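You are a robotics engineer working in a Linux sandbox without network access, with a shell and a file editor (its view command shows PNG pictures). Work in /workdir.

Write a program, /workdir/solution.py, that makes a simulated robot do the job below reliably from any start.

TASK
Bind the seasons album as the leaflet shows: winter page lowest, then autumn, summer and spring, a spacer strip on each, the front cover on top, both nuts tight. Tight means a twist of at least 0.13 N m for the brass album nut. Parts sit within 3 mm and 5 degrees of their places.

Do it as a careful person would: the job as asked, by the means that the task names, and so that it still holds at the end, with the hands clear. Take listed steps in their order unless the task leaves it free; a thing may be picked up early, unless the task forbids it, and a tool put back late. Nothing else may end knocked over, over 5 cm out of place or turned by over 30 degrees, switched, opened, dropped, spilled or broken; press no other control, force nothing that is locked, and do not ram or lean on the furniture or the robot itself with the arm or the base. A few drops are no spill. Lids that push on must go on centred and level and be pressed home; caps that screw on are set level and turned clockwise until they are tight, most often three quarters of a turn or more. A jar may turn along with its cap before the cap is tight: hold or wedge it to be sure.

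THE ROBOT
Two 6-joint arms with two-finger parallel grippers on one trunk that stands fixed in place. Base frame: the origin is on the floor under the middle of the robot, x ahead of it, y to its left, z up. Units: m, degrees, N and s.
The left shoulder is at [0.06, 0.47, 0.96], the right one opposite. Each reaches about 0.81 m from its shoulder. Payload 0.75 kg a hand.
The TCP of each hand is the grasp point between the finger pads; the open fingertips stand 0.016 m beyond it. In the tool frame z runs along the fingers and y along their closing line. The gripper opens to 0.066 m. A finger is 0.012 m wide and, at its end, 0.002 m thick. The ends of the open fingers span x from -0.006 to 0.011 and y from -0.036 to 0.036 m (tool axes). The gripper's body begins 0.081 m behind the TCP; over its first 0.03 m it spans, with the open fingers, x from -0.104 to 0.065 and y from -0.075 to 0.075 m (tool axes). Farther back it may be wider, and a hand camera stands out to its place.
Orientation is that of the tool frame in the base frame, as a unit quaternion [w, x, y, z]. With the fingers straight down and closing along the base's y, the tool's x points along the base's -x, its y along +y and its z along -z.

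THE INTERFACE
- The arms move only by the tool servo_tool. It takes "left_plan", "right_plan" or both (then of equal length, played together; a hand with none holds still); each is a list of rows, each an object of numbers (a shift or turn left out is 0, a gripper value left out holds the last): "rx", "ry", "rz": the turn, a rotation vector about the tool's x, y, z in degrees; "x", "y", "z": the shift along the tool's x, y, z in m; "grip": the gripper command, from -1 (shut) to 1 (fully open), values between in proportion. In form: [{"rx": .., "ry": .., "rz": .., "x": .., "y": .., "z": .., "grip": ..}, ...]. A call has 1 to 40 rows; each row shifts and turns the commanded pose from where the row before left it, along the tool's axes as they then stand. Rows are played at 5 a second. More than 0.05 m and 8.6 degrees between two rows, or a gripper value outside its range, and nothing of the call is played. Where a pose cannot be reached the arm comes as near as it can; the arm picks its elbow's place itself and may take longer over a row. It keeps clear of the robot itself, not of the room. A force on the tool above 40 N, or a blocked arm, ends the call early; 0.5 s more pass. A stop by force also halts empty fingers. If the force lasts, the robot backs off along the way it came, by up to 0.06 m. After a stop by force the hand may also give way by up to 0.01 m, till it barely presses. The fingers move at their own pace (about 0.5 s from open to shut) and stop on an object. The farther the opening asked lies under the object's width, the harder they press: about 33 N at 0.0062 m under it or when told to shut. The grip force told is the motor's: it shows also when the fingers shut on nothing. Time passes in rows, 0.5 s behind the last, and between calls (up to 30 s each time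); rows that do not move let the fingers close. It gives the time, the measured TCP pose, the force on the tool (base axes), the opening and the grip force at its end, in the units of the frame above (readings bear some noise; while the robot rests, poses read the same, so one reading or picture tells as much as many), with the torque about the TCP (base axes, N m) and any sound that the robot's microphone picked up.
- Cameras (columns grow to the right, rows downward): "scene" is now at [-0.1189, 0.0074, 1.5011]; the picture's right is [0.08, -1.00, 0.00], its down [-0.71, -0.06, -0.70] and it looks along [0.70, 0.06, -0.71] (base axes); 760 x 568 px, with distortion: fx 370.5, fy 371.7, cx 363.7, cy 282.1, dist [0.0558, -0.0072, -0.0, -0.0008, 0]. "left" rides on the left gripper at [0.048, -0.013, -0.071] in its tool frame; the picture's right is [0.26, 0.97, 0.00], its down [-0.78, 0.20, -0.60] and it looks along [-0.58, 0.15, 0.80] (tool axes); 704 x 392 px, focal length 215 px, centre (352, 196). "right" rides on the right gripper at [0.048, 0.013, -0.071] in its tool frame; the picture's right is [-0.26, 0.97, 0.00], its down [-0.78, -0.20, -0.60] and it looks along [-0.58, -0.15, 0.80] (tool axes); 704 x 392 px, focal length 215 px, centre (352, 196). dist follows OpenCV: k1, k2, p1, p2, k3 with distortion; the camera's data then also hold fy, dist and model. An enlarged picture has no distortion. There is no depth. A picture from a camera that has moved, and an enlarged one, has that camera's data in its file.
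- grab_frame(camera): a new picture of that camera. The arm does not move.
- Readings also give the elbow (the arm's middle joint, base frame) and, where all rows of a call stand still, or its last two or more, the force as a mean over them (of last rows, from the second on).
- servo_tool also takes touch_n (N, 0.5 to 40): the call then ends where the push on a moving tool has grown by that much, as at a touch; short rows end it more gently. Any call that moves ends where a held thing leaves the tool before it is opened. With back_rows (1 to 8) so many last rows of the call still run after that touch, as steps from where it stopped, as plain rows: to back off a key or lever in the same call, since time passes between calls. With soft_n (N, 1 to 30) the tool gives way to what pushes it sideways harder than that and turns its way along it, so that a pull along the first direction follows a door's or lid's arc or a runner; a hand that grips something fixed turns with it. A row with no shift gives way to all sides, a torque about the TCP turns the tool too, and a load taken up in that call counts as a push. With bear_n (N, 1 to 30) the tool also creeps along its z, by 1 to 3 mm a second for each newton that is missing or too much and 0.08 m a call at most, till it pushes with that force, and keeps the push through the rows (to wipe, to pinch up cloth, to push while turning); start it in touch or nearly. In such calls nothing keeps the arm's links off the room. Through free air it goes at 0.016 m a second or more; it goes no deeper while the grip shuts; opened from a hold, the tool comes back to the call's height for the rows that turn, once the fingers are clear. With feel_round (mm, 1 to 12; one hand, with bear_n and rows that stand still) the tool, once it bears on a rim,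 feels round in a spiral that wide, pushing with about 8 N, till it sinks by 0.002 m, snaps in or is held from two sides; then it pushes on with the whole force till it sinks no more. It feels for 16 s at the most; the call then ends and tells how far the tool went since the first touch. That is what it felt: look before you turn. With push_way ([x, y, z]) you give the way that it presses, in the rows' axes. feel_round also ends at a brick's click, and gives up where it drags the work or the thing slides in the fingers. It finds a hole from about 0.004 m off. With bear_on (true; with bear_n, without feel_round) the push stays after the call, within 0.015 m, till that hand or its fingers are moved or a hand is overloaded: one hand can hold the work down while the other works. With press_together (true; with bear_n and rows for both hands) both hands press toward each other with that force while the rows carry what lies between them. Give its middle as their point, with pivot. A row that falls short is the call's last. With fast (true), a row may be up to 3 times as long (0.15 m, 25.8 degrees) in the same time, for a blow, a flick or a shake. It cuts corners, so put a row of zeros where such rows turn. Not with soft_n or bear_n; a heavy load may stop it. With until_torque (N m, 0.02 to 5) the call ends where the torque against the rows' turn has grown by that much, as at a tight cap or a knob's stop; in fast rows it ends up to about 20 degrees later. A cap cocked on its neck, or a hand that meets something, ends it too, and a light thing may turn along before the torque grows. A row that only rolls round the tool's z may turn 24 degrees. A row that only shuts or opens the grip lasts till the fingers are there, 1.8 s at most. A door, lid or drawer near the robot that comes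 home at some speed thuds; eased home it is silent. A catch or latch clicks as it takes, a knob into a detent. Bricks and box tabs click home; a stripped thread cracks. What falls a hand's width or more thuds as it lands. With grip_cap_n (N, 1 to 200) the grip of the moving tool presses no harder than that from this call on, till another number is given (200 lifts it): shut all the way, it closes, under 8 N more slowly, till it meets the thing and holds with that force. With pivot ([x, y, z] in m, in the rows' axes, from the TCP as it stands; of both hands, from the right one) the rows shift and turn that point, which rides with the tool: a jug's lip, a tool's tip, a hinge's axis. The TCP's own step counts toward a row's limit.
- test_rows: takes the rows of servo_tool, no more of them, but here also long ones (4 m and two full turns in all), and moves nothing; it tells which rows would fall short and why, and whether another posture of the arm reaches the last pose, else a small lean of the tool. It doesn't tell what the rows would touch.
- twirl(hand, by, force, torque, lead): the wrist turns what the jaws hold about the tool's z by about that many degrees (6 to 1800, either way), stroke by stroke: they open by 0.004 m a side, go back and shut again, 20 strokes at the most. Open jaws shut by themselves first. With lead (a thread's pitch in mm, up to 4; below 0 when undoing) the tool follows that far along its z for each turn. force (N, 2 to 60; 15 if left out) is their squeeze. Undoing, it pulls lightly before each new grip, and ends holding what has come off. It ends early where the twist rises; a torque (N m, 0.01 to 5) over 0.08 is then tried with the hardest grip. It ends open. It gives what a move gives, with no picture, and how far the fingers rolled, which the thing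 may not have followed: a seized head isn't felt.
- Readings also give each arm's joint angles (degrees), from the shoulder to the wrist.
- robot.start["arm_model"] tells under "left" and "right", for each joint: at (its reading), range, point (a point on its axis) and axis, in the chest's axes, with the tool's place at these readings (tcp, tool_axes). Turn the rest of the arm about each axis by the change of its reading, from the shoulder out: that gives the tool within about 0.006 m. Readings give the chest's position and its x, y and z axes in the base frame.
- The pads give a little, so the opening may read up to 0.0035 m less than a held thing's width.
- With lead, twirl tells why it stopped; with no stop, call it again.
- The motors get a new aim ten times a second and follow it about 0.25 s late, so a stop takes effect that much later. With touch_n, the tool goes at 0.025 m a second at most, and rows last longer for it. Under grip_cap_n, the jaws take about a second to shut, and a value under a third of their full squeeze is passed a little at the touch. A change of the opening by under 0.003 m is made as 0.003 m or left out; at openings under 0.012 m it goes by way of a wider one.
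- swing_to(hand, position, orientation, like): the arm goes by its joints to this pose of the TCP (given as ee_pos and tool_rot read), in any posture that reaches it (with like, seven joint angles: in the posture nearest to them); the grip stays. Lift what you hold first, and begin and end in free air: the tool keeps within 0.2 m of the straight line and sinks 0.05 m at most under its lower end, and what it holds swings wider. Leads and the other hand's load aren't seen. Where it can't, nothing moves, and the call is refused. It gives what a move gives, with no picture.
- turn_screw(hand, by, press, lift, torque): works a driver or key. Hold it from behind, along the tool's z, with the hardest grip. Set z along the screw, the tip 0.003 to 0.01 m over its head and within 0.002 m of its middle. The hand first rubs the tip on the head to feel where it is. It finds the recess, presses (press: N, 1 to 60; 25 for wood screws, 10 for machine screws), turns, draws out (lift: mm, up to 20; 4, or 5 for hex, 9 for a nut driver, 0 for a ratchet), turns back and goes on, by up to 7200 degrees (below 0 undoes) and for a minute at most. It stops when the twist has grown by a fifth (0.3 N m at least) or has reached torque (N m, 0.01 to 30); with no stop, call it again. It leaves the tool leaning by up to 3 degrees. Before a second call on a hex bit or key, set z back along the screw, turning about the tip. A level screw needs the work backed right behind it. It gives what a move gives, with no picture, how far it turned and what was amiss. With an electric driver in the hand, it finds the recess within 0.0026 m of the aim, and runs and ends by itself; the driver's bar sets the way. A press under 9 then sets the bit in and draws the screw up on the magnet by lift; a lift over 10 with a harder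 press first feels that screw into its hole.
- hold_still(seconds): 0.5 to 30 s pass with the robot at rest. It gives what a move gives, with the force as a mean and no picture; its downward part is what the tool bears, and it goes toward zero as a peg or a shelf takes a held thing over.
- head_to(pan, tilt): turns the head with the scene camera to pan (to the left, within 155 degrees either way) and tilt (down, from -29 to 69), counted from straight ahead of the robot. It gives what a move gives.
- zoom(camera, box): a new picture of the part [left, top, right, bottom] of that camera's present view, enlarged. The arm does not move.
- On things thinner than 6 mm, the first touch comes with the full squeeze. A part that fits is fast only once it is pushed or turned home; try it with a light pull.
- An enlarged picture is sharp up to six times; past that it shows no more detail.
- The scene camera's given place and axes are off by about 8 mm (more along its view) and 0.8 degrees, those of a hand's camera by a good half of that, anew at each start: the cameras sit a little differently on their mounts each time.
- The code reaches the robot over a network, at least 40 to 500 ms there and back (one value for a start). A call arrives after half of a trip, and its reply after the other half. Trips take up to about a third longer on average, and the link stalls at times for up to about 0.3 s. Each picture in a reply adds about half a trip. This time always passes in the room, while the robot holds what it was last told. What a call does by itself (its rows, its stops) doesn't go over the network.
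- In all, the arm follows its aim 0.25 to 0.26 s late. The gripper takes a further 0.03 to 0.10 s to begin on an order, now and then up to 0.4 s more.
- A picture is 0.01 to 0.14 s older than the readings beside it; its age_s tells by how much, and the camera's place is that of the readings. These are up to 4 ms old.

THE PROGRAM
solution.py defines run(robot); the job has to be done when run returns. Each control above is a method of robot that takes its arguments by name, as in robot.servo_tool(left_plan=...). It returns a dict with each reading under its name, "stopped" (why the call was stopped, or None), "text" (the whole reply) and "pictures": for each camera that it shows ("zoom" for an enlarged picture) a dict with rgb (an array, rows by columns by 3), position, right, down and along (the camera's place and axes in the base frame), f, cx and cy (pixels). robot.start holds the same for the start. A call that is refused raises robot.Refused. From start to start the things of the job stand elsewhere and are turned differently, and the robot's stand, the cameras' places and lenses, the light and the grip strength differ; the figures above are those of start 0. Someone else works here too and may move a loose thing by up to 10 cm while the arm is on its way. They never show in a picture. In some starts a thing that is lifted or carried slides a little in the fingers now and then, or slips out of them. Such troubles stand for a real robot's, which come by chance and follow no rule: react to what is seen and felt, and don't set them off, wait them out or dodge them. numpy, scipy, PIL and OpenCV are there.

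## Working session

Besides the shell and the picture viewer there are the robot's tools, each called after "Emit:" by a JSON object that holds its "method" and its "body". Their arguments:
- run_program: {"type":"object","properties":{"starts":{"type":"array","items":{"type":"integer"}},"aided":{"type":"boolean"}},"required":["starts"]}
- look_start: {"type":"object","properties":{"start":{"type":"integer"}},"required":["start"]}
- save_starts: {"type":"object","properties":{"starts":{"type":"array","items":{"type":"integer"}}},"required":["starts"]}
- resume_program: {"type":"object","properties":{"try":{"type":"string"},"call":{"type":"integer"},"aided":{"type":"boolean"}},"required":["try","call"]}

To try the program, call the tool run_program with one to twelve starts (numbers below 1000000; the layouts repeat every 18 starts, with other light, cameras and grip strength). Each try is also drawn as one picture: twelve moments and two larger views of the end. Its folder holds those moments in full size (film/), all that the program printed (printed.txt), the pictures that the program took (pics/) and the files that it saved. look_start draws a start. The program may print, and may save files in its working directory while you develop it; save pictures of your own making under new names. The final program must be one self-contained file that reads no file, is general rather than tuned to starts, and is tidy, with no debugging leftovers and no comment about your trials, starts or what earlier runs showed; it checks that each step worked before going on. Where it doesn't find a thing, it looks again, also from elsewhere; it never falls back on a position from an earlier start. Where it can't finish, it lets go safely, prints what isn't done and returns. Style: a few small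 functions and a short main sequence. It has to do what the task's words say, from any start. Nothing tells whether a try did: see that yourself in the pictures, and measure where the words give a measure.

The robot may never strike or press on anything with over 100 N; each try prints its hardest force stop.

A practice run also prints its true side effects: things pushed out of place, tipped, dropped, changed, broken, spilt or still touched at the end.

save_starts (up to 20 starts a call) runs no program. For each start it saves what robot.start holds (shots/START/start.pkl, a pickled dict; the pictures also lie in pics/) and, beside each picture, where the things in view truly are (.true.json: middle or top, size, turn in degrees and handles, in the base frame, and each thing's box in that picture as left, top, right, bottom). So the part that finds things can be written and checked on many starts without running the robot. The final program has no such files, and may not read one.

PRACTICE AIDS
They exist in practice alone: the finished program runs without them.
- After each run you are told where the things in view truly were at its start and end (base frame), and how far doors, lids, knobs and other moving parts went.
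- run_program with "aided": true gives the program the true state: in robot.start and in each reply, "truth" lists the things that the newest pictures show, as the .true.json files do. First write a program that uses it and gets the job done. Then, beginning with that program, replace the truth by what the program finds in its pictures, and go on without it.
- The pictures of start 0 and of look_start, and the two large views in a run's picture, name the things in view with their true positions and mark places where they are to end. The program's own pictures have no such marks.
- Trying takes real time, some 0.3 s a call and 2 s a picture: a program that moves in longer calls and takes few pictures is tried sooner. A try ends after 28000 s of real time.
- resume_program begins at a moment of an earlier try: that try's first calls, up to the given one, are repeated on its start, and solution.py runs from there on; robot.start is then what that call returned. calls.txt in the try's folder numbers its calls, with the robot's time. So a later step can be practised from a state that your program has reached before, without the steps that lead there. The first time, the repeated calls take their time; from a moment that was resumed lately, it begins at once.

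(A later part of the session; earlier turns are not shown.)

Emit:
{"method": "run_program", "body": {"starts": [149,159,115,107,160,161,162,163,164,165,166,167]}}

```text
start 149: the program ran to its end; ended at 1980 s after 755 calls; force stops 0; side effects: none; picture: runs/036_start149/film.png
truly, at the start (base frame, m): winter page middle [0.394, 0.485, 0.763], turned -90.0 degrees; spacer strip middle [0.506, 0.015, 0.753], turned -90.0 degrees; autumn page middle [0.506, 0.32, 0.763], turned -90.0 degrees; spacer strip middle [0.506, -0.04, 0.753], turned -90.0 degrees; summer page middle [0.506, 0.485, 0.763], turned -90.0 degrees; spacer strip middle [0.506, -0.095, 0.753], turned -90.0 degrees; spring page middle [0.394, -0.02, 0.763], turned -90.0 degrees; spacer strip middle [0.506, -0.15, 0.753], turned -90.0 degrees; album front cover middle [0.394, 0.32, 0.764], turned -90.0 degrees; brass album nut middle [0.404, -0.14, 0.754], turned -90.0 degrees; brass album nut middle [0.407, -0.177, 0.754], turned -90.0 degrees; half-made scrapbook page middle [0.44, -0.545, 0.74], its own corners [[0.356, -0.48, 0.74], [0.375, -0.629, 0.74], [0.524, -0.61, 0.74], [0.505, -0.461, 0.74]], 100% lying open; flat card middle [0.609, -0.49, 0.8], turned 0.0 degrees; flat card middle [0.631, -0.49, 0.8], turned 0.0 degrees; flat card middle [0.647, -0.49, 0.8], turned -180.0 degrees; flat card middle [0.675, -0.49, 0.8], turned 0.0 degrees
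truly, at the end (base frame, m): winter page middle [0.506, 0.151, 0.759], turned -90.0 degrees; spacer strip middle [0.506, 0.207, 0.76], turned -90.0 degrees; autumn page middle [0.506, 0.151, 0.771], turned -90.0 degrees; spacer strip middle [0.506, 0.207, 0.784], turned -90.0 degrees; summer page middle [0.505, 0.151, 0.783], turned -90.0 degrees; spacer strip middle [0.506, 0.207, 0.796], turned 90.0 degrees; spring page middle [0.506, 0.151, 0.795], turned -90.0 degrees; spacer strip middle [0.506, 0.206, 0.772], turned -90.0 degrees; album front cover middle [0.506, 0.151, 0.808], turned -90.0 degrees; brass album nut middle [0.536, 0.207, 0.81], turned -135.0 degrees; brass album nut middle [0.476, 0.207, 0.81], turned 9.0 degrees; half-made scrapbook page middle [0.44, -0.545, 0.74], its own corners [[0.356, -0.48, 0.74], [0.375, -0.629, 0.74], [0.524, -0.61, 0.74], [0.505, -0.461, 0.74]], 100% lying open; flat card middle [0.609, -0.49, 0.8], turned 0.0 degrees; flat card middle [0.631, -0.49, 0.8], turned 0.0 degrees; flat card middle [0.647, -0.49, 0.8], turned -180.0 degrees; chipboard tag middle [0.595, -0.32, 0.8], turned -90.0 degrees
Once more, as the strip is not where it should be.
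The album is bound.

start 159: the program ran to its end; ended at 1619 s after 724 calls; force stops 0; side effects: none; picture: runs/036_start159/film.png
truly, at the start (base frame, m): winter page middle [0.394, 0.335, 0.763], turned -90.0 degrees; spacer strip middle [0.506, -0.135, 0.753], turned -90.0 degrees; autumn page middle [0.506, 0.17, 0.763], turned -90.0 degrees; spacer strip middle [0.506, -0.19, 0.753], turned -90.0 degrees; summer page middle [0.506, 0.335, 0.763], turned -90.0 degrees; spacer strip middle [0.506, -0.245, 0.753], turned -90.0 degrees; spring page middle [0.394, -0.17, 0.763], turned -90.0 degrees; spacer strip middle [0.506, -0.3, 0.753], turned -90.0 degrees; album front cover middle [0.38, 0.139, 0.763], turned -1.0 degrees; brass album nut middle [0.404, -0.29, 0.754], turned -90.0 degrees; brass album nut middle [0.404, -0.35, 0.754], turned -90.0 degrees; album board middle [0.446, 0.0, 0.748], turned -90.0 degrees; album back cover middle [0.506, 0.0, 0.782], turned -90.0 degrees; album leaflet middle [0.674, 0.06, 0.876], turned -90.0 degrees
truly, at the end (base frame, m): winter page middle [0.506, -0.001, 0.759], turned -90.0 degrees; spacer strip middle [0.507, 0.055, 0.772], turned 90.0 degrees; autumn page middle [0.507, -0.001, 0.771], turned -90.0 degrees; spacer strip middle [0.507, 0.055, 0.76], turned 90.0 degrees; summer page middle [0.507, -0.001, 0.783], turned -90.0 degrees; spacer strip middle [0.507, 0.055, 0.796], turned 90.0 degrees; spring page middle [0.506, -0.001, 0.795], turned -90.0 degrees; spacer strip middle [0.507, 0.055, 0.784], turned 90.0 degrees; album front cover middle [0.507, -0.001, 0.808], turned -90.0 degrees; brass album nut middle [0.537, 0.055, 0.81], turned 178.0 degrees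; brass album nut middle [0.477, 0.055, 0.81], turned 177.0 degrees; card offcut middle [0.375, 0.69, 0.741], turned -125.0 degrees; half-made scrapbook page middle [0.44, -0.695, 0.74], its own corners [[0.356, -0.63, 0.74], [0.374, -0.779, 0.74], [0.523, -0.761, 0.74], [0.505, -0.612, 0.74]], 100% lying open; chipboard tag middle [0.594, -0.47, 0.8], turned -90.0 degrees; glitter jar middle [0.47, 0.71, 0.768], turned -80.0 degrees; chipboard tag middle [0.616, -0.47, 0.8], turned -90.0 degrees
The album is bound.

start 115: the program ran to its end; ended at 1557 s after 700 calls; force stops 0; side effects: none; picture: runs/036_start115/film.png
truly, at the start (base frame, m): winter page middle [0.344, 0.385, 0.763], turned -90.0 degrees; spacer strip middle [0.456, -0.085, 0.753], turned -90.0 degrees; autumn page middle [0.456, 0.22, 0.763], turned -90.0 degrees; spacer strip middle [0.456, -0.131, 0.753], turned -94.0 degrees; summer page middle [0.456, 0.385, 0.763], turned -90.0 degrees; spacer strip middle [0.456, -0.195, 0.753], turned -90.0 degrees; spring page middle [0.344, -0.12, 0.763], turned -90.0 degrees; spacer strip middle [0.456, -0.25, 0.753], turned -90.0 degrees; album front cover middle [0.344, 0.22, 0.764], turned -90.0 degrees; brass album nut middle [0.354, -0.24, 0.754], turned -90.0 degrees; brass album nut middle [0.354, -0.3, 0.754], turned -90.0 degrees; album board middle [0.396, 0.05, 0.748], turned -90.0 degrees; album back cover middle [0.456, 0.05, 0.782], turned -90.0 degrees; album leaflet middle [0.624, 0.11, 0.876], turned -90.0 degrees; word stamp middle [0.57, -0.18, 0.777], turned -90.0 degrees; craft mat middle [0.62, 0.07, 0.741], turned -90.0 degrees
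truly, at the end (base frame, m): winter page middle [0.455, 0.051, 0.759], turned -90.0 degrees; spacer strip middle [0.456, 0.107, 0.76], turned 90.0 degrees; autumn page middle [0.455, 0.051, 0.771], turned -90.0 degrees; spacer strip middle [0.456, 0.107, 0.796], turned 90.0 degrees; summer page middle [0.456, 0.051, 0.783], turned -90.0 degrees; spacer strip middle [0.456, 0.107, 0.784], turned 90.0 degrees; spring page middle [0.456, 0.051, 0.795], turned -90.0 degrees; spacer strip middle [0.456, 0.107, 0.772], turned 90.0 degrees; album front cover middle [0.456, 0.051, 0.808], turned -90.0 degrees; brass album nut middle [0.486, 0.107, 0.81], turned 156.0 degrees; brass album nut middle [0.426, 0.107, 0.81], turned 165.0 degrees; half-made scrapbook page middle [0.39, -0.645, 0.74], its own corners [[0.306, -0.58, 0.74], [0.324, -0.729, 0.74], [0.473, -0.71, 0.74], [0.455, -0.562, 0.74]], 100% lying open; chipboard tag middle [0.544, -0.42, 0.8], turned -90.0 degrees; flat card middle [0.559, -0.59, 0.8], turned 0.0 degrees; chipboard tag middle [0.566, -0.42, 0.8], turned -90.0 degrees; flat card middle [0.581, -0.59, 0.8], turned 0.0 degrees
Once more, as the fingers missed the strip.
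The album is bound.

start 107: the program ran to its end; ended at 1729 s after 748 calls; force stops 0; side effects: none; picture: runs/036_start107/film.png
truly, at the start (base frame, m): winter page middle [0.394, 0.435, 0.763], turned -90.0 degrees; spacer strip middle [0.506, -0.035, 0.753], turned -90.0 degrees; autumn page middle [0.506, 0.27, 0.763], turned -90.0 degrees; spacer strip middle [0.506, -0.09, 0.753], turned -90.0 degrees; summer page middle [0.506, 0.435, 0.763], turned -90.0 degrees; spacer strip middle [0.506, -0.145, 0.753], turned -90.0 degrees; spring page middle [0.394, -0.07, 0.763], turned -90.0 degrees; spacer strip middle [0.506, -0.2, 0.753], turned -90.0 degrees; album front cover middle [0.394, 0.27, 0.764], turned -90.0 degrees; brass album nut middle [0.404, -0.19, 0.754], turned -90.0 degrees; brass album nut middle [0.392, -0.259, 0.754], turned -179.0 degrees; album board middle [0.446, 0.1, 0.748], turned -90.0 degrees; album back cover middle [0.506, 0.1, 0.782], turned -90.0 degrees; word stamp middle [0.62, -0.13, 0.777], turned -90.0 degrees; album leaflet middle [0.674, 0.16, 0.876], turned -90.0 degrees; craft mat middle [0.67, 0.12, 0.741], turned -90.0 degrees
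truly, at the end (base frame, m): winter page middle [0.507, 0.099, 0.759], turned -90.0 degrees; spacer strip middle [0.507, 0.155, 0.796], turned 90.0 degrees; autumn page middle [0.507, 0.099, 0.771], turned -90.0 degrees; spacer strip middle [0.507, 0.155, 0.784], turned 90.0 degrees; summer page middle [0.507, 0.1, 0.783], turned -90.0 degrees; spacer strip middle [0.507, 0.155, 0.772], turned -90.0 degrees; spring page middle [0.507, 0.1, 0.795], turned -90.0 degrees; spacer strip middle [0.507, 0.155, 0.76], turned -90.0 degrees; album front cover middle [0.507, 0.099, 0.808], turned -90.0 degrees; brass album nut middle [0.537, 0.155, 0.81], turned -45.0 degrees; brass album nut middle [0.477, 0.155, 0.81], turned -118.0 degrees; half-made scrapbook page middle [0.44, -0.595, 0.74], its own corners [[0.356, -0.53, 0.74], [0.374, -0.679, 0.74], [0.523, -0.661, 0.74], [0.505, -0.512, 0.74]], 100% lying open; flat card middle [0.609, -0.54, 0.8], turned 0.0 degrees; chipboard tag middle [0.594, -0.37, 0.8], turned -90.0 degrees; flat card middle [0.631, -0.54, 0.8], turned 0.0 degrees; chipboard tag middle [0.616, -0.37, 0.8], turned -90.0 degrees
Once more, as the fingers missed the strip.
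The album is bound.

start 160: the program ran to its end; ended at 1579 s after 742 calls; force stops 0; side effects: none; picture: runs/036_start160/film.png
truly, at the start (base frame, m): winter page middle [0.394, 0.335, 0.763], turned -90.0 degrees; spacer strip middle [0.506, -0.135, 0.753], turned -90.0 degrees; autumn page middle [0.506, 0.17, 0.763], turned -90.0 degrees; spacer strip middle [0.506, -0.19, 0.753], turned -90.0 degrees; summer page middle [0.506, 0.335, 0.763], turned -90.0 degrees; spacer strip middle [0.506, -0.245, 0.753], turned -90.0 degrees; spring page middle [0.394, -0.17, 0.763], turned -90.0 degrees; spacer strip middle [0.506, -0.3, 0.753], turned -90.0 degrees; album front cover middle [0.394, 0.17, 0.764], turned -90.0 degrees; brass album nut middle [0.404, -0.29, 0.754], turned -90.0 degrees; brass album nut middle [0.422, -0.327, 0.754], turned 168.0 degrees; album board middle [0.446, 0.0, 0.748], turned -90.0 degrees; album back cover middle [0.506, 0.0, 0.782], turned -90.0 degrees; album leaflet middle [0.674, 0.06, 0.876], turned -90.0 degrees; ink pad middle [0.67, 0.42, 0.748], turned -90.0 degrees; craft mat middle [0.67, 0.02, 0.741], turned -90.0 degrees
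truly, at the end (base frame, m): winter page middle [0.507, -0.001, 0.759], turned -91.0 degrees; spacer strip middle [0.507, 0.055, 0.772], turned 89.0 degrees; autumn page middle [0.506, -0.001, 0.771], turned -91.0 degrees; spacer strip middle [0.507, 0.055, 0.76], turned 89.0 degrees; summer page middle [0.506, -0.001, 0.783], turned -91.0 degrees; spacer strip middle [0.507, 0.055, 0.796], turned 89.0 degrees; spring page middle [0.506, -0.001, 0.795], turned -91.0 degrees; spacer strip middle [0.507, 0.055, 0.784], turned 89.0 degrees; album front cover middle [0.507, 0.0, 0.808], turned -90.0 degrees; brass album nut middle [0.477, 0.055, 0.81], turned -178.0 degrees; brass album nut middle [0.537, 0.055, 0.81], turned 84.0 degrees; card offcut middle [0.375, 0.69, 0.741], turned -125.0 degrees; half-made scrapbook page middle [0.44, -0.695, 0.74], its own corners [[0.356, -0.63, 0.74], [0.375, -0.779, 0.74], [0.524, -0.76, 0.74], [0.505, -0.611, 0.74]], 100% lying open; chipboard tag middle [0.595, -0.47, 0.8], turned -90.0 degrees; glitter jar middle [0.47, 0.71, 0.768], turned -80.0 degrees; chipboard tag middle [0.617, -0.47, 0.8], turned -90.0 degrees
The album is bound.

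start 161: the program ran to its end; ended at 1573 s after 694 calls; force stops 0; side effects: none; picture: runs/036_start161/film.png
truly, at the start (base frame, m): winter page middle [0.394, 0.435, 0.763], turned -90.0 degrees; spacer strip middle [0.506, -0.035, 0.753], turned -90.0 degrees; autumn page middle [0.506, 0.27, 0.763], turned -90.0 degrees; spacer strip middle [0.506, -0.09, 0.753], turned -90.0 degrees; summer page middle [0.506, 0.435, 0.763], turned -90.0 degrees; spacer strip middle [0.506, -0.145, 0.753], turned -90.0 degrees; spring page middle [0.394, -0.07, 0.763], turned -90.0 degrees; spacer strip middle [0.506, -0.2, 0.753], turned -90.0 degrees; album front cover middle [0.394, 0.27, 0.764], turned -90.0 degrees; brass album nut middle [0.404, -0.19, 0.754], turned -90.0 degrees; brass album nut middle [0.392, -0.259, 0.754], turned -179.0 degrees; album board middle [0.446, 0.1, 0.748], turned -90.0 degrees; album back cover middle [0.506, 0.1, 0.782], turned -90.0 degrees; album leaflet middle [0.674, 0.16, 0.876], turned -90.0 degrees; word stamp middle [0.62, -0.13, 0.777], turned -90.0 degrees
truly, at the end (base frame, m): winter page middle [0.506, 0.1, 0.759], turned -90.0 degrees; spacer strip middle [0.506, 0.156, 0.796], turned 90.0 degrees; autumn page middle [0.506, 0.1, 0.771], turned -90.0 degrees; spacer strip middle [0.506, 0.156, 0.784], turned 90.0 degrees; summer page middle [0.507, 0.1, 0.783], turned -90.0 degrees; spacer strip middle [0.506, 0.156, 0.772], turned -90.0 degrees; spring page middle [0.506, 0.1, 0.795], turned -90.0 degrees; spacer strip middle [0.506, 0.156, 0.76], turned -90.0 degrees; album front cover middle [0.506, 0.1, 0.808], turned -90.0 degrees; brass album nut middle [0.536, 0.156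, 0.81], turned -30.0 degrees; brass album nut middle [0.476, 0.156, 0.81], turned -91.0 degrees; half-made scrapbook page middle [0.44, -0.595, 0.74], its own corners [[0.356, -0.53, 0.74], [0.374, -0.679, 0.74], [0.523, -0.661, 0.74], [0.505, -0.512, 0.74]], 100% lying open; flat card middle [0.609, -0.54, 0.8], turned 0.0 degrees; chipboard tag middle [0.594, -0.37, 0.8], turned -90.0 degrees; flat card middle [0.631, -0.54, 0.8], turned 0.0 degrees; chipboard tag middle [0.616, -0.37, 0.8], turned -90.0 degrees
The album is bound.

start 162: the program ran to its end; ended at 1833 s after 827 calls; force stops 0; side effects: none; picture: runs/036_start162/film.png
truly, at the start (base frame, m): winter page middle [0.494, 0.385, 0.763], turned -90.0 degrees; spacer strip middle [0.606, -0.085, 0.753], turned -90.0 degrees; autumn page middle [0.606, 0.22, 0.763], turned -90.0 degrees; spacer strip middle [0.606, -0.14, 0.753], turned -90.0 degrees; summer page middle [0.606, 0.385, 0.763], turned -90.0 degrees; spacer strip middle [0.606, -0.195, 0.753], turned -90.0 degrees; spring page middle [0.494, -0.12, 0.763], turned -90.0 degrees; spacer strip middle [0.606, -0.25, 0.753], turned -90.0 degrees; album front cover middle [0.477, 0.161, 0.763], turned 97.0 degrees; brass album nut middle [0.504, -0.24, 0.754], turned -90.0 degrees; brass album nut middle [0.492, -0.288, 0.754], turned 77.0 degrees; half-made scrapbook page middle [0.54, -0.645, 0.74], its own corners [[0.456, -0.58, 0.74], [0.474, -0.729, 0.74], [0.623, -0.711, 0.74], [0.605, -0.562, 0.74]], 100% lying open; album board middle [0.546, 0.05, 0.748], turned -90.0 degrees; album back cover middle [0.606, 0.05, 0.782], turned -90.0 degrees; flat card middle [0.709, -0.59, 0.8], turned 0.0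 degrees; flat card middle [0.731, -0.59, 0.8], turned 0.0 degrees
truly, at the end (base frame, m): winter page middle [0.606, 0.049, 0.759], turned -91.0 degrees; spacer strip middle [0.607, 0.105, 0.796], turned -90.0 degrees; autumn page middle [0.606, 0.049, 0.771], turned -91.0 degrees; spacer strip middle [0.607, 0.105, 0.784], turned -91.0 degrees; summer page middle [0.606, 0.049, 0.783], turned -91.0 degrees; spacer strip middle [0.607, 0.105, 0.772], turned -91.0 degrees; spring page middle [0.606, 0.049, 0.795], turned -91.0 degrees; spacer strip middle [0.607, 0.105, 0.76], turned -91.0 degrees; album front cover middle [0.607, 0.05, 0.808], turned -90.0 degrees; brass album nut middle [0.637, 0.105, 0.81], turned -109.0 degrees; brass album nut middle [0.577, 0.105, 0.81], turned 148.0 degrees; half-made scrapbook page middle [0.54, -0.645, 0.74], its own corners [[0.456, -0.58, 0.74], [0.474, -0.729, 0.74], [0.623, -0.711, 0.74], [0.605, -0.562, 0.74]], 100% lying open; card offcut middle [0.475, 0.74, 0.741], turned -125.0 degrees
The album is bound.

start 163: the program ran to its end; ended at 1732 s after 771 calls; force stops 0; side effects: none; picture: runs/036_start163/film.png
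truly, at the start (base frame, m): winter page middle [0.394, 0.335, 0.763], turned -90.0 degrees; spacer strip middle [0.506, -0.135, 0.753], turned -90.0 degrees; autumn page middle [0.506, 0.17, 0.763], turned -90.0 degrees; spacer strip middle [0.506, -0.19, 0.753], turned -90.0 degrees; summer page middle [0.506, 0.335, 0.763], turned -90.0 degrees; spacer strip middle [0.506, -0.245, 0.753], turned -90.0 degrees; spring page middle [0.394, -0.17, 0.763], turned -90.0 degrees; spacer strip middle [0.506, -0.3, 0.753], turned -90.0 degrees; album front cover middle [0.394, 0.17, 0.764], turned -90.0 degrees; brass album nut middle [0.404, -0.29, 0.754], turned -90.0 degrees; brass album nut middle [0.404, -0.35, 0.754], turned -90.0 degrees; album board middle [0.446, 0.0, 0.748], turned -90.0 degrees; album back cover middle [0.506, 0.0, 0.782], turned -90.0 degrees; word stamp middle [0.62, -0.23, 0.777], turned -90.0 degrees; album leaflet middle [0.674, 0.06, 0.876], turned -90.0 degrees; word stamp middle [0.62, -0.33, 0.777], turned -90.0 degrees
truly, at the end (base frame, m): winter page middle [0.507, 0.0, 0.759], turned -90.0 degrees; spacer strip middle [0.506, 0.056, 0.76], turned 90.0 degrees; autumn page middle [0.506, 0.0, 0.771], turned -90.0 degrees; spacer strip middle [0.507, 0.056, 0.772], turned 90.0 degrees; summer page middle [0.506, 0.0, 0.783], turned -90.0 degrees; spacer strip middle [0.506, 0.056, 0.784], turned 90.0 degrees; spring page middle [0.506, 0.0, 0.795], turned -90.0 degrees; spacer strip middle [0.507, 0.056, 0.796], turned 90.0 degrees; album front cover middle [0.507, 0.0, 0.808], turned -90.0 degrees; brass album nut middle [0.536, 0.056, 0.81], turned 170.0 degrees; brass album nut middle [0.476, 0.056, 0.81], turned -168.0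 degrees; card offcut middle [0.375, 0.69, 0.741], turned -125.0 degrees; chipboard tag middle [0.594, -0.47, 0.8], turned -90.0 degrees; half-made scrapbook page middle [0.44, -0.695, 0.74], its own corners [[0.356, -0.63, 0.74], [0.374, -0.779, 0.74], [0.523, -0.761, 0.74], [0.505, -0.612, 0.74]], 100% lying open; glitter jar middle [0.47, 0.71, 0.768], turned -80.0 degrees; chipboard tag middle [0.616, -0.47, 0.8], turned -90.0 degrees
Once more, as the fingers missed the strip.
The album is bound.

start 164: the program ran to its end; ended at 1734 s after 736 calls; force stops 0; side effects: none; picture: runs/036_start164/film.png
truly, at the start (base frame, m): winter page middle [0.344, 0.335, 0.763], turned -90.0 degrees; spacer strip middle [0.456, -0.135, 0.753], turned -90.0 degrees; autumn page middle [0.456, 0.17, 0.763], turned -90.0 degrees; spacer strip middle [0.456, -0.19, 0.753], turned -90.0 degrees; summer page middle [0.456, 0.335, 0.763], turned -90.0 degrees; spacer strip middle [0.456, -0.245, 0.753], turned -90.0 degrees; spring page middle [0.344, -0.17, 0.763], turned -90.0 degrees; spacer strip middle [0.447, -0.319, 0.753], turned -45.0 degrees; album front cover middle [0.344, 0.17, 0.764], turned -90.0 degrees; brass album nut middle [0.354, -0.29, 0.754], turned -90.0 degrees; brass album nut middle [0.354, -0.35, 0.754], turned -90.0 degrees; album board middle [0.396, 0.0, 0.748], turned -90.0 degrees; album back cover middle [0.456, 0.0, 0.782], turned -90.0 degrees; ink pad middle [0.62, 0.42, 0.748], turned -90.0 degrees; album leaflet middle [0.624, 0.06, 0.876], turned -90.0 degrees; word stamp middle [0.57, -0.23, 0.777], turned -90.0 degrees
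truly, at the end (base frame, m): winter page middle [0.456, 0.001, 0.759], turned -90.0 degrees; spacer strip middle [0.456, 0.057, 0.772], turned 90.0 degrees; autumn page middle [0.456, 0.001, 0.771], turned -90.0 degrees; spacer strip middle [0.456, 0.057, 0.784], turned 90.0 degrees; summer page middle [0.456, 0.0, 0.783], turned -90.0 degrees; spacer strip middle [0.456, 0.057, 0.796], turned 90.0 degrees; spring page middle [0.456, 0.001, 0.795], turned -90.0 degrees; spacer strip middle [0.456, 0.056, 0.76], turned 90.0 degrees; album front cover middle [0.456, 0.001, 0.808], turned -90.0 degrees; brass album nut middle [0.426, 0.057, 0.81], turned -164.0 degrees; brass album nut middle [0.486, 0.056, 0.81], turned -175.0 degrees; chipboard tag middle [0.544, -0.47, 0.8], turned -90.0 degrees; chipboard tag middle [0.566, -0.47, 0.8], turned -90.0 degrees; card offcut middle [0.325, 0.69, 0.741], turned -125.0 degrees; glitter jar middle [0.42, 0.71, 0.768], turned -80.0 degrees; half-made scrapbook page middle [0.39, -0.695, 0.74], its own corners [[0.306, -0.63, 0.74], [0.324, -0.779, 0.74], [0.473, -0.76, 0.74], [0.455, -0.612, 0.74]], 100% lying open
Once more, as the strip is not where it should be.
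The album is bound.

start 165: the program ran to its end; ended at 1647 s after 776 calls; force stops 0; side effects: none; picture: runs/036_start165/film.png
truly, at the start (base frame, m): winter page middle [0.394, 0.285, 0.763], turned -90.0 degrees; spacer strip middle [0.506, -0.185, 0.753], turned -90.0 degrees; autumn page middle [0.506, 0.12, 0.763], turned -90.0 degrees; spacer strip middle [0.506, -0.24, 0.753], turned -90.0 degrees; summer page middle [0.506, 0.285, 0.763], turned -90.0 degrees; spacer strip middle [0.506, -0.295, 0.753], turned -90.0 degrees; spring page middle [0.394, -0.22, 0.763], turned -90.0 degrees; spacer strip middle [0.506, -0.35, 0.753], turned -90.0 degrees; album front cover middle [0.394, 0.12, 0.764], turned -90.0 degrees; brass album nut middle [0.404, -0.34, 0.754], turned -90.0 degrees; brass album nut middle [0.404, -0.4, 0.754], turned -90.0 degrees; album board middle [0.446, -0.05, 0.748], turned -90.0 degrees; album back cover middle [0.506, -0.05, 0.782], turned -90.0 degrees; album leaflet middle [0.674, 0.01, 0.876], turned -90.0 degrees; word stamp middle [0.62, -0.28, 0.777], turned -90.0 degrees; craft mat middle [0.67, -0.03, 0.741], turned -90.0 degrees
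truly, at the end (base frame, m): winter page middle [0.507, -0.05, 0.759], turned -90.0 degrees; spacer strip middle [0.507, 0.006, 0.76], turned -90.0 degrees; autumn page middle [0.506, -0.05, 0.771], turned -90.0 degrees; spacer strip middle [0.507, 0.006, 0.772], turned -90.0 degrees; summer page middle [0.506, -0.05, 0.783], turned -90.0 degrees; spacer strip middle [0.506, 0.006, 0.796], turned -90.0 degrees; spring page middle [0.506, -0.05, 0.795], turned -90.0 degrees; spacer strip middle [0.507, 0.006, 0.784], turned 90.0 degrees; album front cover middle [0.507, -0.05, 0.808], turned -90.0 degrees; brass album nut middle [0.476, 0.006, 0.81], turned 176.0 degrees; brass album nut middle [0.536, 0.006, 0.81], turned 14.0 degrees; card offcut middle [0.375, 0.64, 0.741], turned -125.0 degrees; glitter jar middle [0.47, 0.66, 0.768], turned -80.0 degrees; chipboard tag middle [0.594, -0.52, 0.8], turned -90.0 degrees; glue bottle middle [0.55, 0.65, 0.8], turned -110.0 degrees; chipboard tag middle [0.616, -0.52, 0.8], turned -90.0 degrees
Once more, as the strip is not where it should be.
The album is bound.

start 166: the program ran to its end; ended at 1774 s after 851 calls; force stops 0; side effects: none; picture: runs/036_start166/film.png
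truly, at the start (base frame, m): winter page middle [0.444, 0.285, 0.763], turned -90.0 degrees; spacer strip middle [0.556, -0.185, 0.753], turned -90.0 degrees; autumn page middle [0.556, 0.12, 0.763], turned -90.0 degrees; spacer strip middle [0.556, -0.24, 0.753], turned -90.0 degrees; summer page middle [0.556, 0.285, 0.763], turned -90.0 degrees; spacer strip middle [0.556, -0.295, 0.753], turned -90.0 degrees; spring page middle [0.444, -0.22, 0.763], turned -90.0 degrees; spacer strip middle [0.556, -0.35, 0.753], turned -90.0 degrees; album front cover middle [0.444, 0.12, 0.764], turned -90.0 degrees; brass album nut middle [0.436, -0.344, 0.754], turned 14.0 degrees; brass album nut middle [0.454, -0.4, 0.754], turned -90.0 degrees; album board middle [0.496, -0.05, 0.748], turned -90.0 degrees; album back cover middle [0.556, -0.05, 0.782], turned -90.0 degrees; album leaflet middle [0.724, 0.01, 0.876], turned -90.0 degrees
truly, at the end (base frame, m): winter page middle [0.557, -0.05, 0.759], turned -90.0 degrees; spacer strip middle [0.557, 0.006, 0.796], turned 90.0 degrees; autumn page middle [0.557, -0.05, 0.771], turned -90.0 degrees; spacer strip middle [0.557, 0.006, 0.76], turned -90.0 degrees; summer page middle [0.557, -0.05, 0.783], turned -90.0 degrees; spacer strip middle [0.556, 0.006, 0.772], turned -90.0 degrees; spring page middle [0.557, -0.05, 0.795], turned -90.0 degrees; spacer strip middle [0.557, 0.006, 0.784], turned 90.0 degrees; album front cover middle [0.557, -0.05, 0.808], turned -90.0 degrees; brass album nut middle [0.527, 0.006, 0.81], turned 92.0 degrees; brass album nut middle [0.587, 0.006, 0.81], turned -171.0 degrees; card offcut middle [0.425, 0.64, 0.741], turned -125.0 degrees; glitter jar middle [0.52, 0.66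, 0.768], turned -80.0 degrees; glue bottle middle [0.6, 0.65, 0.8], turned -110.0 degrees; chipboard tag middle [0.645, -0.52, 0.8], turned -90.0 degrees; half-made scrapbook page middle [0.49, -0.745, 0.74], its own corners [[0.406, -0.68, 0.74], [0.425, -0.829, 0.74], [0.574, -0.81, 0.74], [0.555, -0.661, 0.74]], 100% lying open
The album is bound.

start 167: the program ran to its end; ended at 1824 s after 700 calls; force stops 0; side effects: none; picture: runs/036_start167/film.png
truly, at the start (base frame, m): winter page middle [0.394, 0.485, 0.763], turned -90.0 degrees; spacer strip middle [0.506, 0.015, 0.753], turned -90.0 degrees; autumn page middle [0.506, 0.32, 0.763], turned -90.0 degrees; spacer strip middle [0.506, -0.04, 0.753], turned -90.0 degrees; summer page middle [0.506, 0.485, 0.763], turned -90.0 degrees; spacer strip middle [0.506, -0.095, 0.753], turned -90.0 degrees; spring page middle [0.394, -0.02, 0.763], turned -90.0 degrees; spacer strip middle [0.506, -0.15, 0.753], turned -90.0 degrees; album front cover middle [0.394, 0.32, 0.764], turned -90.0 degrees; brass album nut middle [0.404, -0.14, 0.754], turned -90.0 degrees; brass album nut middle [0.407, -0.177, 0.754], turned -90.0 degrees; half-made scrapbook page middle [0.44, -0.545, 0.74], its own corners [[0.356, -0.48, 0.74], [0.374, -0.629, 0.74], [0.523, -0.611, 0.74], [0.505, -0.462, 0.74]], 100% lying open; flat card middle [0.609, -0.49, 0.8], turned 0.0 degrees; flat card middle [0.631, -0.49, 0.8], turned 0.0 degrees; flat card middle [0.647, -0.49, 0.8], turned 180.0 degrees; flat card middle [0.675, -0.49, 0.8], turned 0.0 degrees
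truly, at the end (base frame, m): winter page middle [0.506, 0.151, 0.759], turned -90.0 degrees; spacer strip middle [0.506, 0.207, 0.76], turned -90.0 degrees; autumn page middle [0.506, 0.151, 0.771], turned -90.0 degrees; spacer strip middle [0.505, 0.207, 0.796], turned -90.0 degrees; summer page middle [0.506, 0.151, 0.783], turned -90.0 degrees; spacer strip middle [0.506, 0.206, 0.772], turned -90.0 degrees; spring page middle [0.506, 0.151, 0.795], turned -90.0 degrees; spacer strip middle [0.506, 0.207, 0.784], turned -90.0 degrees; album front cover middle [0.506, 0.151, 0.808], turned -90.0 degrees; brass album nut middle [0.536, 0.207, 0.81], turned -134.0 degrees; brass album nut middle [0.476, 0.207, 0.81], turned -2.0 degrees; half-made scrapbook page middle [0.44, -0.545, 0.74], its own corners [[0.356, -0.48, 0.74], [0.374, -0.629, 0.74], [0.523, -0.611, 0.74], [0.505, -0.462, 0.74]], 100% lying open; flat card middle [0.609, -0.49, 0.8], turned 0.0 degrees; flat card middle [0.631, -0.49, 0.8], turned 0.0 degrees; flat card middle [0.647, -0.49, 0.8], turned 180.0 degrees; chipboard tag middle [0.594, -0.32, 0.8], turned -90.0 degrees
Once more, as the fingers missed the strip.
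The album is bound.
```

```bash
cd /workdir && cat s6.py && for d in runs/036_*; do echo -n "$d: nut stages "; awk '/plan nut/{if(n)printf "%d ",c; c=0;n=1} n&&/stage/{c++} END{printf "%d ",c}' $d/say.txt; echo -n " | lineups $(grep -c 'line up' $d/say.txt) | goal "; grep ' goal ' $d/say.txt | cut -d' ' -f5- | tr '\n' ' '; echo; done; python3 s6.py 036 | cut -c1-220
```

```text
import re,glob,sys,numpy as np
for d in sorted(glob.glob(f'runs/{sys.argv[1]}_*')):
    out=[];worst=0
    for l in open(d+'/say.txt'):
        if 'plan stroke' in l: out.append('\n   '+l.split('plan stroke')[1].strip()+':');continue
        if 'TROUBLE' in l and out: out.append('TROUBLE')
        m=re.search(r'stroke (\d+) ([\d.]+) turned (-?\d+) (\S+) \[(.*?)\](.*)',l)
        if not m: continue
        o=norm=np.hypot(*map(float,m[5].split()[:2]))
        if float(m[4])>5.85 or 'stopped' in l: out.append(f'{m[4]}{"F" if m[2]=="0.2" else ""}{"!" if "stopped" in l else ""}'+(f'({o:.0f})' if o>2.5 else ''))
    print(d[5:],' '.join(out))
runs/036_start107: nut stages 0 1 0 1  | lineups 0 | goal goal 0.50 [-0.43  1.    1.08] 0.58 [ 0.89  0.06 -1.24] 
runs/036_start115: nut stages 1 1  | lineups 0 | goal goal 0.63 [ 0.58 -0.19  0.21] 0.41 [ 0.58  1.13 -0.45] 
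runs/036_start149: nut stages 1 0 2  | lineups 0 | goal 0.61 [ 1.29 -0.82 -2.39] 0.55 [ 2.65 -0.05 -2.03] 
runs/036_start159: nut stages 1 1  | lineups 0 | goal goal 0.60 [ 0.33  1.35 -1.43] 0.51 [ 2.61  0.8  -1.61] 
runs/036_start160: nut stages 1 3  | lineups 0 | goal goal 0.57 [-0.28 -1.   -0.69] 0.55 [ 1.98  0.56 -1.23] 
runs/036_start161: nut stages 0 1 0 1  | lineups 0 | goal goal 0.61 [ 0.06 -0.03 -0.59] 0.60 [ 1.88 -0.02 -1.42] 
runs/036_start162: nut stages 0 1 0 1  | lineups 1 | goal 0.54 [-1.45  0.58  0.43] 0.52 [0.3  1.04 0.51] 
runs/036_start163: nut stages 1 1  | lineups 0 | goal 0.62 [ 1.83 -0.39 -1.22] 0.55 [ 2.33  0.23 -1.35] 
runs/036_start164: nut stages 1 1  | lineups 0 | goal 0.61 [ 0.34 -0.45 -1.33] 0.51 [ 2.02  1.47 -1.  ] 
runs/036_start165: nut stages 1 1  | lineups 1 | goal goal 0.63 [-0.56  0.37 -1.85] 0.63 [ 1.26  1.08 -1.66] 
runs/036_start166: nut stages 1 1  | lineups 0 | goal goal 0.64 [ 0.14  0.54 -2.52] 0.61 [ 1.56  0.79 -1.31] 
runs/036_start167: nut stages 1 0 1  | lineups 0 | goal 0.61 [ 1.08 -1.37 -2.15] 0.72 [ 2.09 -0.   -1.51] 
036_start107 
   150 lean 14: 5.84! 5.93F 6.01F 6.02! 6.10F 6.18F 6.21! 6.30F 6.38F 
   170 lean 0: 5.87 5.96 6.04 6.08! 6.16F 6.24F 6.25! 6.27F! 6.29F!
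036_start115 
   170 lean 10: 5.88 5.96 5.99! 6.07F 6.15F 6.23 6.24! 6.32F 6.40F! 
   170 lean 0: 5.88 5.96(3) 6.04! 6.12F 6.21F 6.29(6) 6.32! 6.40F 6.48F
036_start149 
   170 lean 10: 5.88 5.96 5.96! 6.04F 6.12F 6.13! 6.21F! 6.29F 
   170 lean 0: 5.88 5.96 6.02! 6.11F 6.19F 6.19! 6.27F 6.29F!
036_start159 
   100 lean 28: 5.87 5.96 6.04! 6.11F! 6.19F 6.19! 6.27F 6.35F 
   140 lean 14: 5.88(3) 5.96! 6.04F 6.12F 6.15! 6.24F 6.32F
036_start160 
   110 lean 28: 5.88 5.96 6.04! 6.12F 6.20F 6.28 6.30! 6.39F 6.47F 
   150 lean 14: 5.88 5.96 6.04! 6.12F 6.21F 6.25! 6.33F 6.41F
036_start161 
   150 lean 14: 5.81! 5.90F 5.98F 5.98! 6.06F! 6.14F 6.14! 6.22F! 6.30F! 
   170 lean 0: 5.88 5.96 6.04! 6.12F 6.20F 6.22! 6.25F! 6.28F!
036_start162 
   80 lean 41: 5.93! 6.01F 6.10F 6.10! 6.18F 6.27F 
   100 lean 28: 5.88 5.97 6.05 6.09! 6.17F! 6.25F
036_start163 
   100 lean 28: 5.87 5.96! 6.04F 6.12F 6.20 6.22! 6.31F 6.39F 
   140 lean 14: 5.88 5.96 6.01! 6.09F 6.17F 6.25 6.26! 6.34F 6.42F
036_start164 
   140 lean 14: 5.88 5.96 6.04 6.13 6.14! 6.22F 6.30F 
   170 lean 0: 5.87 5.95 6.01! 6.09F 6.17F 6.19! 6.28F 6.36F
036_start165 
   80 lean 35: 5.93! 6.01F 6.09F 6.10! 6.18F 6.26F 
   100 lean 28: 5.88(3) 5.96(3) 6.05 6.12!(3) 6.21F 6.29F
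036_start166 
   60 lean 41: 5.88 5.96 6.04 6.12 6.19! 6.27F 6.36F 
   90 lean 35: 5.89 5.97 6.03! 6.12F 6.20F 6.24! 6.32F 6.40F
036_start167 
   170 lean 10: 5.87 5.95 6.03 6.11 6.11! 6.19F 6.27F 
   170 lean 0: 5.88 5.96 6.04 6.09! 6.17F 6.25F 6.29! 6.37F 6.45F
```

View /workdir/runs/036_start162/film.png

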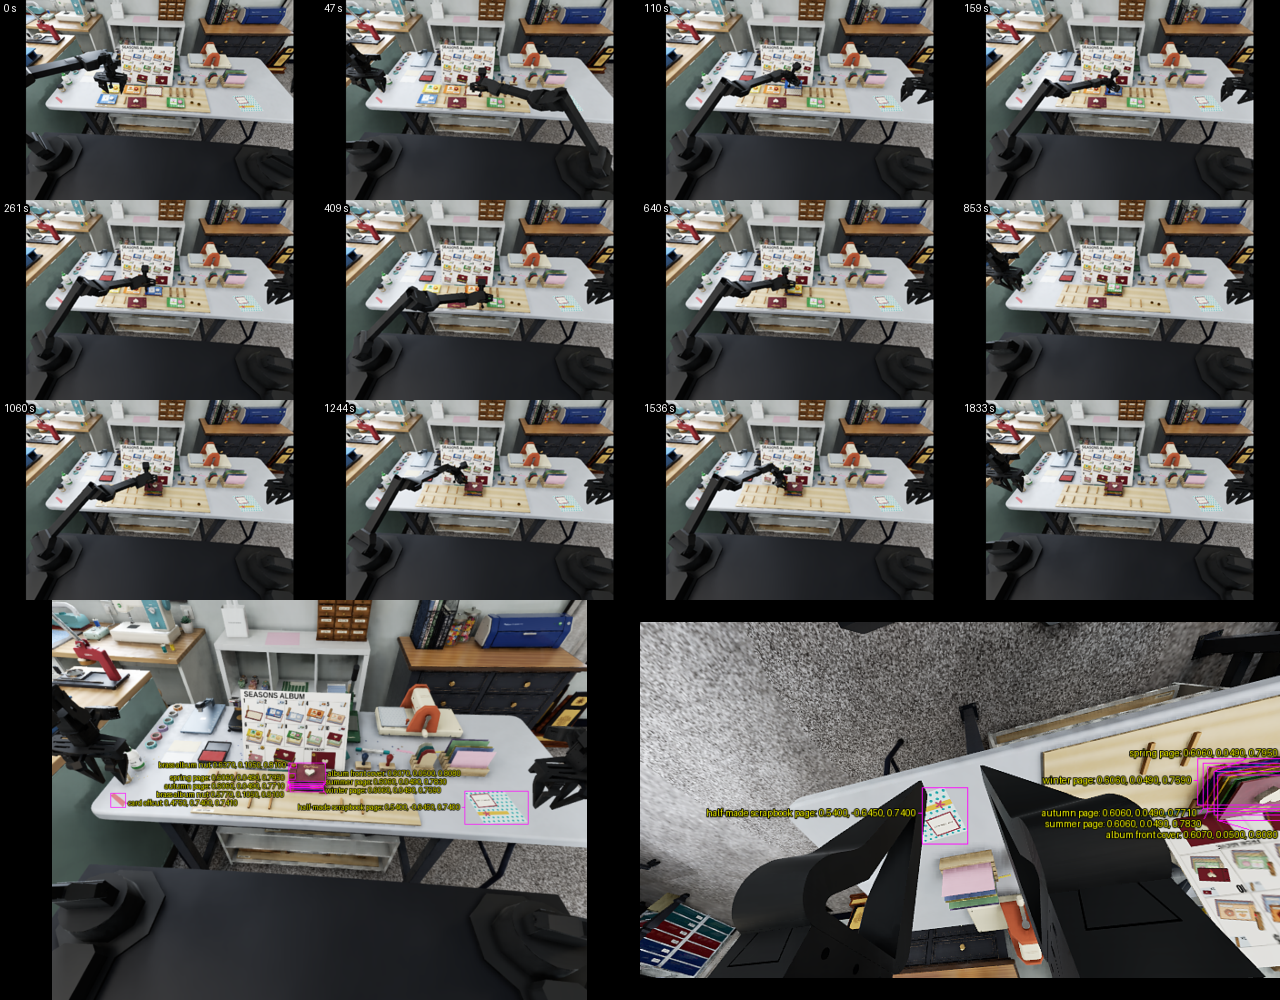

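```bash
cd /workdir && ls -d runs/* | cut -c6-8 | uniq -c | tr '\n' ' '; echo; for f in exp.py exp2.py s5.py s4.py; do echo "--- $f"; head -c 2200 $f; done; grep -l -i "torque" runs/*/say.txt runs/*/printed.txt 2>/dev/null | head -20
```

```text
      1 002       1 003       1 004       3 005       3 006       2 007       8 009       1 010       2 011       1 012       1 013       3 014       4 015       1 016       1 017       1 018       1 019       1 020       1 021       3 022       6 023       4 024       8 025      12 026      12 030      12 031      12 032       1 033       3 034       3 035      12 036 
--- exp.py
def xstroke(arm, poses, limit):
    shut_on(arm, 'nut', grip_cap_n=NUT_GRIP)
    start, stop = arm.tip, ''
    try:
        arm.play(arm.leg(poses), learn=0, until_torque=limit)
    except Trouble as t:
        stop = str(t)[25:]
        say(arm, 'TEXT', arm.reply['text'][:400].replace('\n', ' '))
    axis = arm.tip[:3, 2]
    reading = axis @ arm.reply[arm.hand + '_ft_torque'] / axis[2]
    turned = -np.degrees(heading(arm.tip @ inv(start)))
    n = min(len(poses), max(2, int(round(turned / 5)) + 1))
    say(arm, 'stroke', 5 * len(poses) - 5, limit, f'turned {turned:.0f} {reading:.2f}', (arm.tip - poses[n - 1])[:3, 3] * 1e3, truth(arm)[-1:], stop[:60])
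    arm.open(GAP['nut'] - .006)
    arm.play(arm.leg(poses[:n][::-1]))
    say(arm, 'back', (arm.tip - poses[0])[:3, 3] * 1e3, f'{np.degrees(heading(arm.tip @ inv(poses[0]))):.1f}')
    return turned


def run(robot):
    robot = Counted(robot)
    bench = Bench(robot)
    try:
        calibrate(bench, ORDER)
        save(bench, 0)
        seat = SEATS[9]
        bind(bench, ['nut', 'nut'] + ORDER[:9], shift(z=THREAD) @ seat)
        save(bench, 1)
        goal = bench.album @ seat
        arm, poses = plan_stroke(bench, goal, bench.terrain())
        say(arm, 'plan stroke', 5 * len(poses) - 5, f'lean {np.degrees(np.arccos(-poses[0][2, 2])):.0f}')
        poses = [shift(z=z) @ T for z, T in zip(np.linspace(.001, 0, len(poses)), poses)]
        arm.open(GAP['nut'])
        arm.travel(shift(z=.03) @ poses[0], bench.terrain())
        arm.settle(shift(z=.02) @ poses[0], .0015, tries=3)
        arm.slide(poses[0])
        total = 0
        for _ in range(40):
            if total > 2010: break
            total += xstroke(arm, poses[:max(3, int((2040 - total) / 5) + 1)], .14)
        save(bench, 2)
        for limit in [.14] * 8 + [.1, .18, .1, .18, .22, .14]:
            total += xstroke(arm, poses[:7], limit)
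            say(arm, 'total', total)
        withdraw(bench, arm)
    except Trouble as trouble:
        print(f"Not finished, as {trouble}.")
    finally:
        dump()
--- exp2.py
AIDED = True
def nut_truth(arm):
    t = arm.robot.grab_frame(camera=arm.hand).get('truth')
    t = t['things'] if isinstance(t, dict) else t
    return [(x['name'][6:], x['centre'], x.get('tilt')) for x in (t or []) if ('nut' in x['name'] and x['centre'][2] > .79) or 'back' in x['name']]


def run(robot):
    import glob
    robot = Counted(robot)
    bench, k = restore(robot, PATH)
    try:
        goal = bench.album @ shift(z=.006) @ SEATS[k]
        bench.survey(ORDER[k:])
        seen, arm, grip, gap, place, last = easiest(bench, 'nut', goal)
        if not last:
            transfer(bench, 'nut', goal)
            bench.survey(ORDER[k:])
            seen, arm, grip, gap, place, last = easiest(bench, 'nut', goal)
        load = Load(bench, arm, 'nut', grasp(bench, arm, 'nut', seen, grip, gap), bench.terrain(seen))
        goal, top = place, entry(bench, 'nut', place)
        load.carry(goal, top + .014)
        load.measure()
        say(arm, 'top', top, goal[:3, 3], 'lean', np.degrees(np.arccos(-arm.tip[2, 2])))
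        off = lambda: hole_offsets('nut', load.T, goal).ravel() * 1e3
        for place in load.spiral(goal, 4):
            arm.slide(load.hand(place, top + .006))
            arm.settle(load.hand(place, top + .005), .001, tries=3)
            say(arm, 'OWN above', off(), nut_truth(arm))
            load.lower(place, top - .005, 1)
            say(arm, 'OWN down', off(), nut_truth(arm))
        for d in (0, 0), (2, 0), (-2, 0), (0, 2), (0, -2), (2, 2), (-2, -2), (0, 0):
            place = shift(*np.array(d) / 1e3) @ goal
            arm.slide(shift(z=.012) @ arm.tip)
            arm.swing(load.hand(place, top + .014))
            arm.extra = np.zeros(6)
            load.measure()
            arm.slide(load.hand(place, top + .004))
            arm.settle(load.hand(place, top + .003), .001, tries=3)
            say(arm, 'FEEL above', d, off(), nut_truth(arm))
            down = read_pose(arm.reply, arm.hand)[2, :3] * -1
            try:
                arm.call(robot.servo_tool, **{arm.hand + '_plan': [{}] * 3}, bear_n=6, feel_round=4, push_way=down.tolist())
            except Trouble as t:
                say(arm, 'T', t)
            say(arm, 'TE--- s5.py
import pickle,sys,numpy as np
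from job import *
np.set_printoptions(precision=1,suppress=True,linewidth=200)
for run in ('023_start10','023_start7','023_start4','023_start0','024_start7','024_start0'):
    L=[pickle.loads(x) for x in pickle.load(open(f'runs/{run}/log.pkl','rb'))]
    P=[x for x in L if x[0]=='play']
    E=np.array([(forward(x[1],x[4])-forward(x[1],x[2][-1]))[:3,3]*1e3 for x in P])
    print(run,[(i,E[i]) for i in np.where(abs(E[:,2])>7.5)[0]][-8:],len(P))
    x=P[-1];print('  lag',(forward(x[1],x[2][-1]+lag(x[1],x[2][-1],0))-forward(x[1],x[2][-1]))[:3,3]*1e3)
--- s4.py
import re,glob,sys,numpy as np
for d in sorted(glob.glob(f'runs/{sys.argv[1]}_*')):
    tot=None;out=[]
    for l in open(d+'/say.txt'):
        if 'plan stroke' in l: out.append('\n  '+l.split('plan stroke')[1].strip()+':');tot=None;continue
        m=re.search(r'stroke (\d+) ([\d.]+) turned (-?\d+) (\S+) \[(.*?)\] .*\], (-?[\d.]+), (\d+)\)\](.*)',l)
        if not m: continue
        a,y=float(m[3]),float(m[6])
        if tot is None: tot=a;step=a
        else:
            step=(prev-y+90)%360-90;tot+=step
        prev=y
        out.append(f'{a:.0f}>{step:.0f}' if tot<1950 else f'[{a:.0f}>{step:.0f} ={tot:.0f} {m[4]}{" STOP"+m[2] if "stopped" in m[8] else ""}]')
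    print(d,' '.join(out))
runs/024_start0/say.txt
runs/024_start10/say.txt
runs/024_start4/say.txt
runs/024_start7/say.txt
runs/033_start159/say.txt
runs/002_start2/printed.txt
runs/004_start2/printed.txt
runs/017_start10/printed.txt
runs/021_start10/printed.txt
```

```bash
cd /workdir && ls runs/036_start162 | head -30 && grep -n "stroke" runs/036_start162/say.txt | tail -8 && tail -22 runs/036_start162/calls.txt | cut -c1-260
```

```text
calls.txt
film
film.png
log.pkl
pics
printed.txt
say.txt
solution.py
state0_52.pkl
state10_667.pkl
state11_827.pkl
state1_97.pkl
state2_155.pkl
state3_188.pkl
state4_243.pkl
state5_278.pkl
state6_330.pkl
state7_379.pkl
state8_428.pkl
state9_473.pkl
516:1755s #792 l stroke 190 0.1 turned 100 5.55 [-0.22 -0.93 -0.65]  
519:1769s #796 l stroke 90 0.1 turned 90 5.80 [-0.32 -2.72 -0.55]  
522:1779s #800 l stroke 30 0.1 turned 30 5.88 [ 0.78 -1.14  0.39]  
525:1787s #804 l stroke 30 0.1 turned 30 5.97 [ 1.09 -0.78 -0.22]  
528:1795s #808 l stroke 30 0.1 turned 30 6.05 [ 1.27 -1.24 -0.52]  
531:1802s #812 l stroke 30 0.1 turned 14 6.09 [ 0.35 -0.26  0.89]  stopped
534:1810s #816 l stroke 30 0.2 turned 29 6.17 [-0.3  -0.25 -2.83]  stopped
537:1818s #820 l stroke 30 0.2 turned 29 6.25 [-0.08 -0.27 -2.43]  
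806 1790.3 s servo_tool
807 1791.4 s servo_tool
808 1795.3 s servo_tool
809 1796.3 s servo_tool
810 1798.6 s servo_tool
811 1799.7 s servo_tool
812 1802.1 s servo_tool
813 1803.6 s servo_tool
814 1805.5 s servo_tool
815 1806.6 s servo_tool
816 1810.4 s servo_tool
817 1811.9 s servo_tool
818 1814.2 s servo_tool
819 1815.2 s servo_tool
820 1818.3 s servo_tool
821 1819.4 s servo_tool
822 1821.9 s servo_tool
823 1823.6 s servo_tool
824 1825.3 s servo_tool
825 1831.5 s servo_tool
826 1832.4 s swing_to
827 1832.5 s zoom
```

```bash
cd /workdir && python3 s4.py 024 | sed -E 's/( [0-9]+>-?[0-9]+)+ \[/ ... [/g' | cut -c1-900; grep -h "TEXT" runs/021_start10/printed.txt runs/017_start10/printed.txt | cut -c1-330 | tail -5; grep -h "stroke" runs/021_start10/printed.txt | cut -c1-150 | tail -18
```

```text
runs/024_start0 
  80 lean 41: ... [79>80 =2008 0.10] [40>33 =2041 -0.06] [30>21 =2062 0.05] [30>28 =2090 0.06] [29>29 =2119 0.03] [30>29 =2148 0.23] [17>13 =2161 -0.08 STOP0.14]
runs/024_start10 
  120 lean 20: ... [120>120 =2041 0.08] [30>30 =2071 0.15] [29>29 =2100 0.08] [30>30 =2130 0.09] [25>23 =2153 -0.07 STOP0.14]
runs/024_start4 
  60 lean 41: ... [60>60 =1979 -0.00] [50>50 =2029 0.00] [30>30 =2059 0.12] [30>30 =2089 0.01] [30>30 =2119 -0.01] [30>29 =2148 0.13] [30>13 =2161 0.16] [30>6 =2167 -0.01] [30>0 =2167 0.02] [30>0 =2167 0.07] [11>0 =2167 -0.14 STOP0.1]
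runs/024_start7 
  170 lean 10: ... [170>169 =2031 0.13] [29>32 =2063 0.09] [30>31 =2094 0.08] [30>34 =2128 0.12] [29>28 =2156 0.04 STOP0.14]
```

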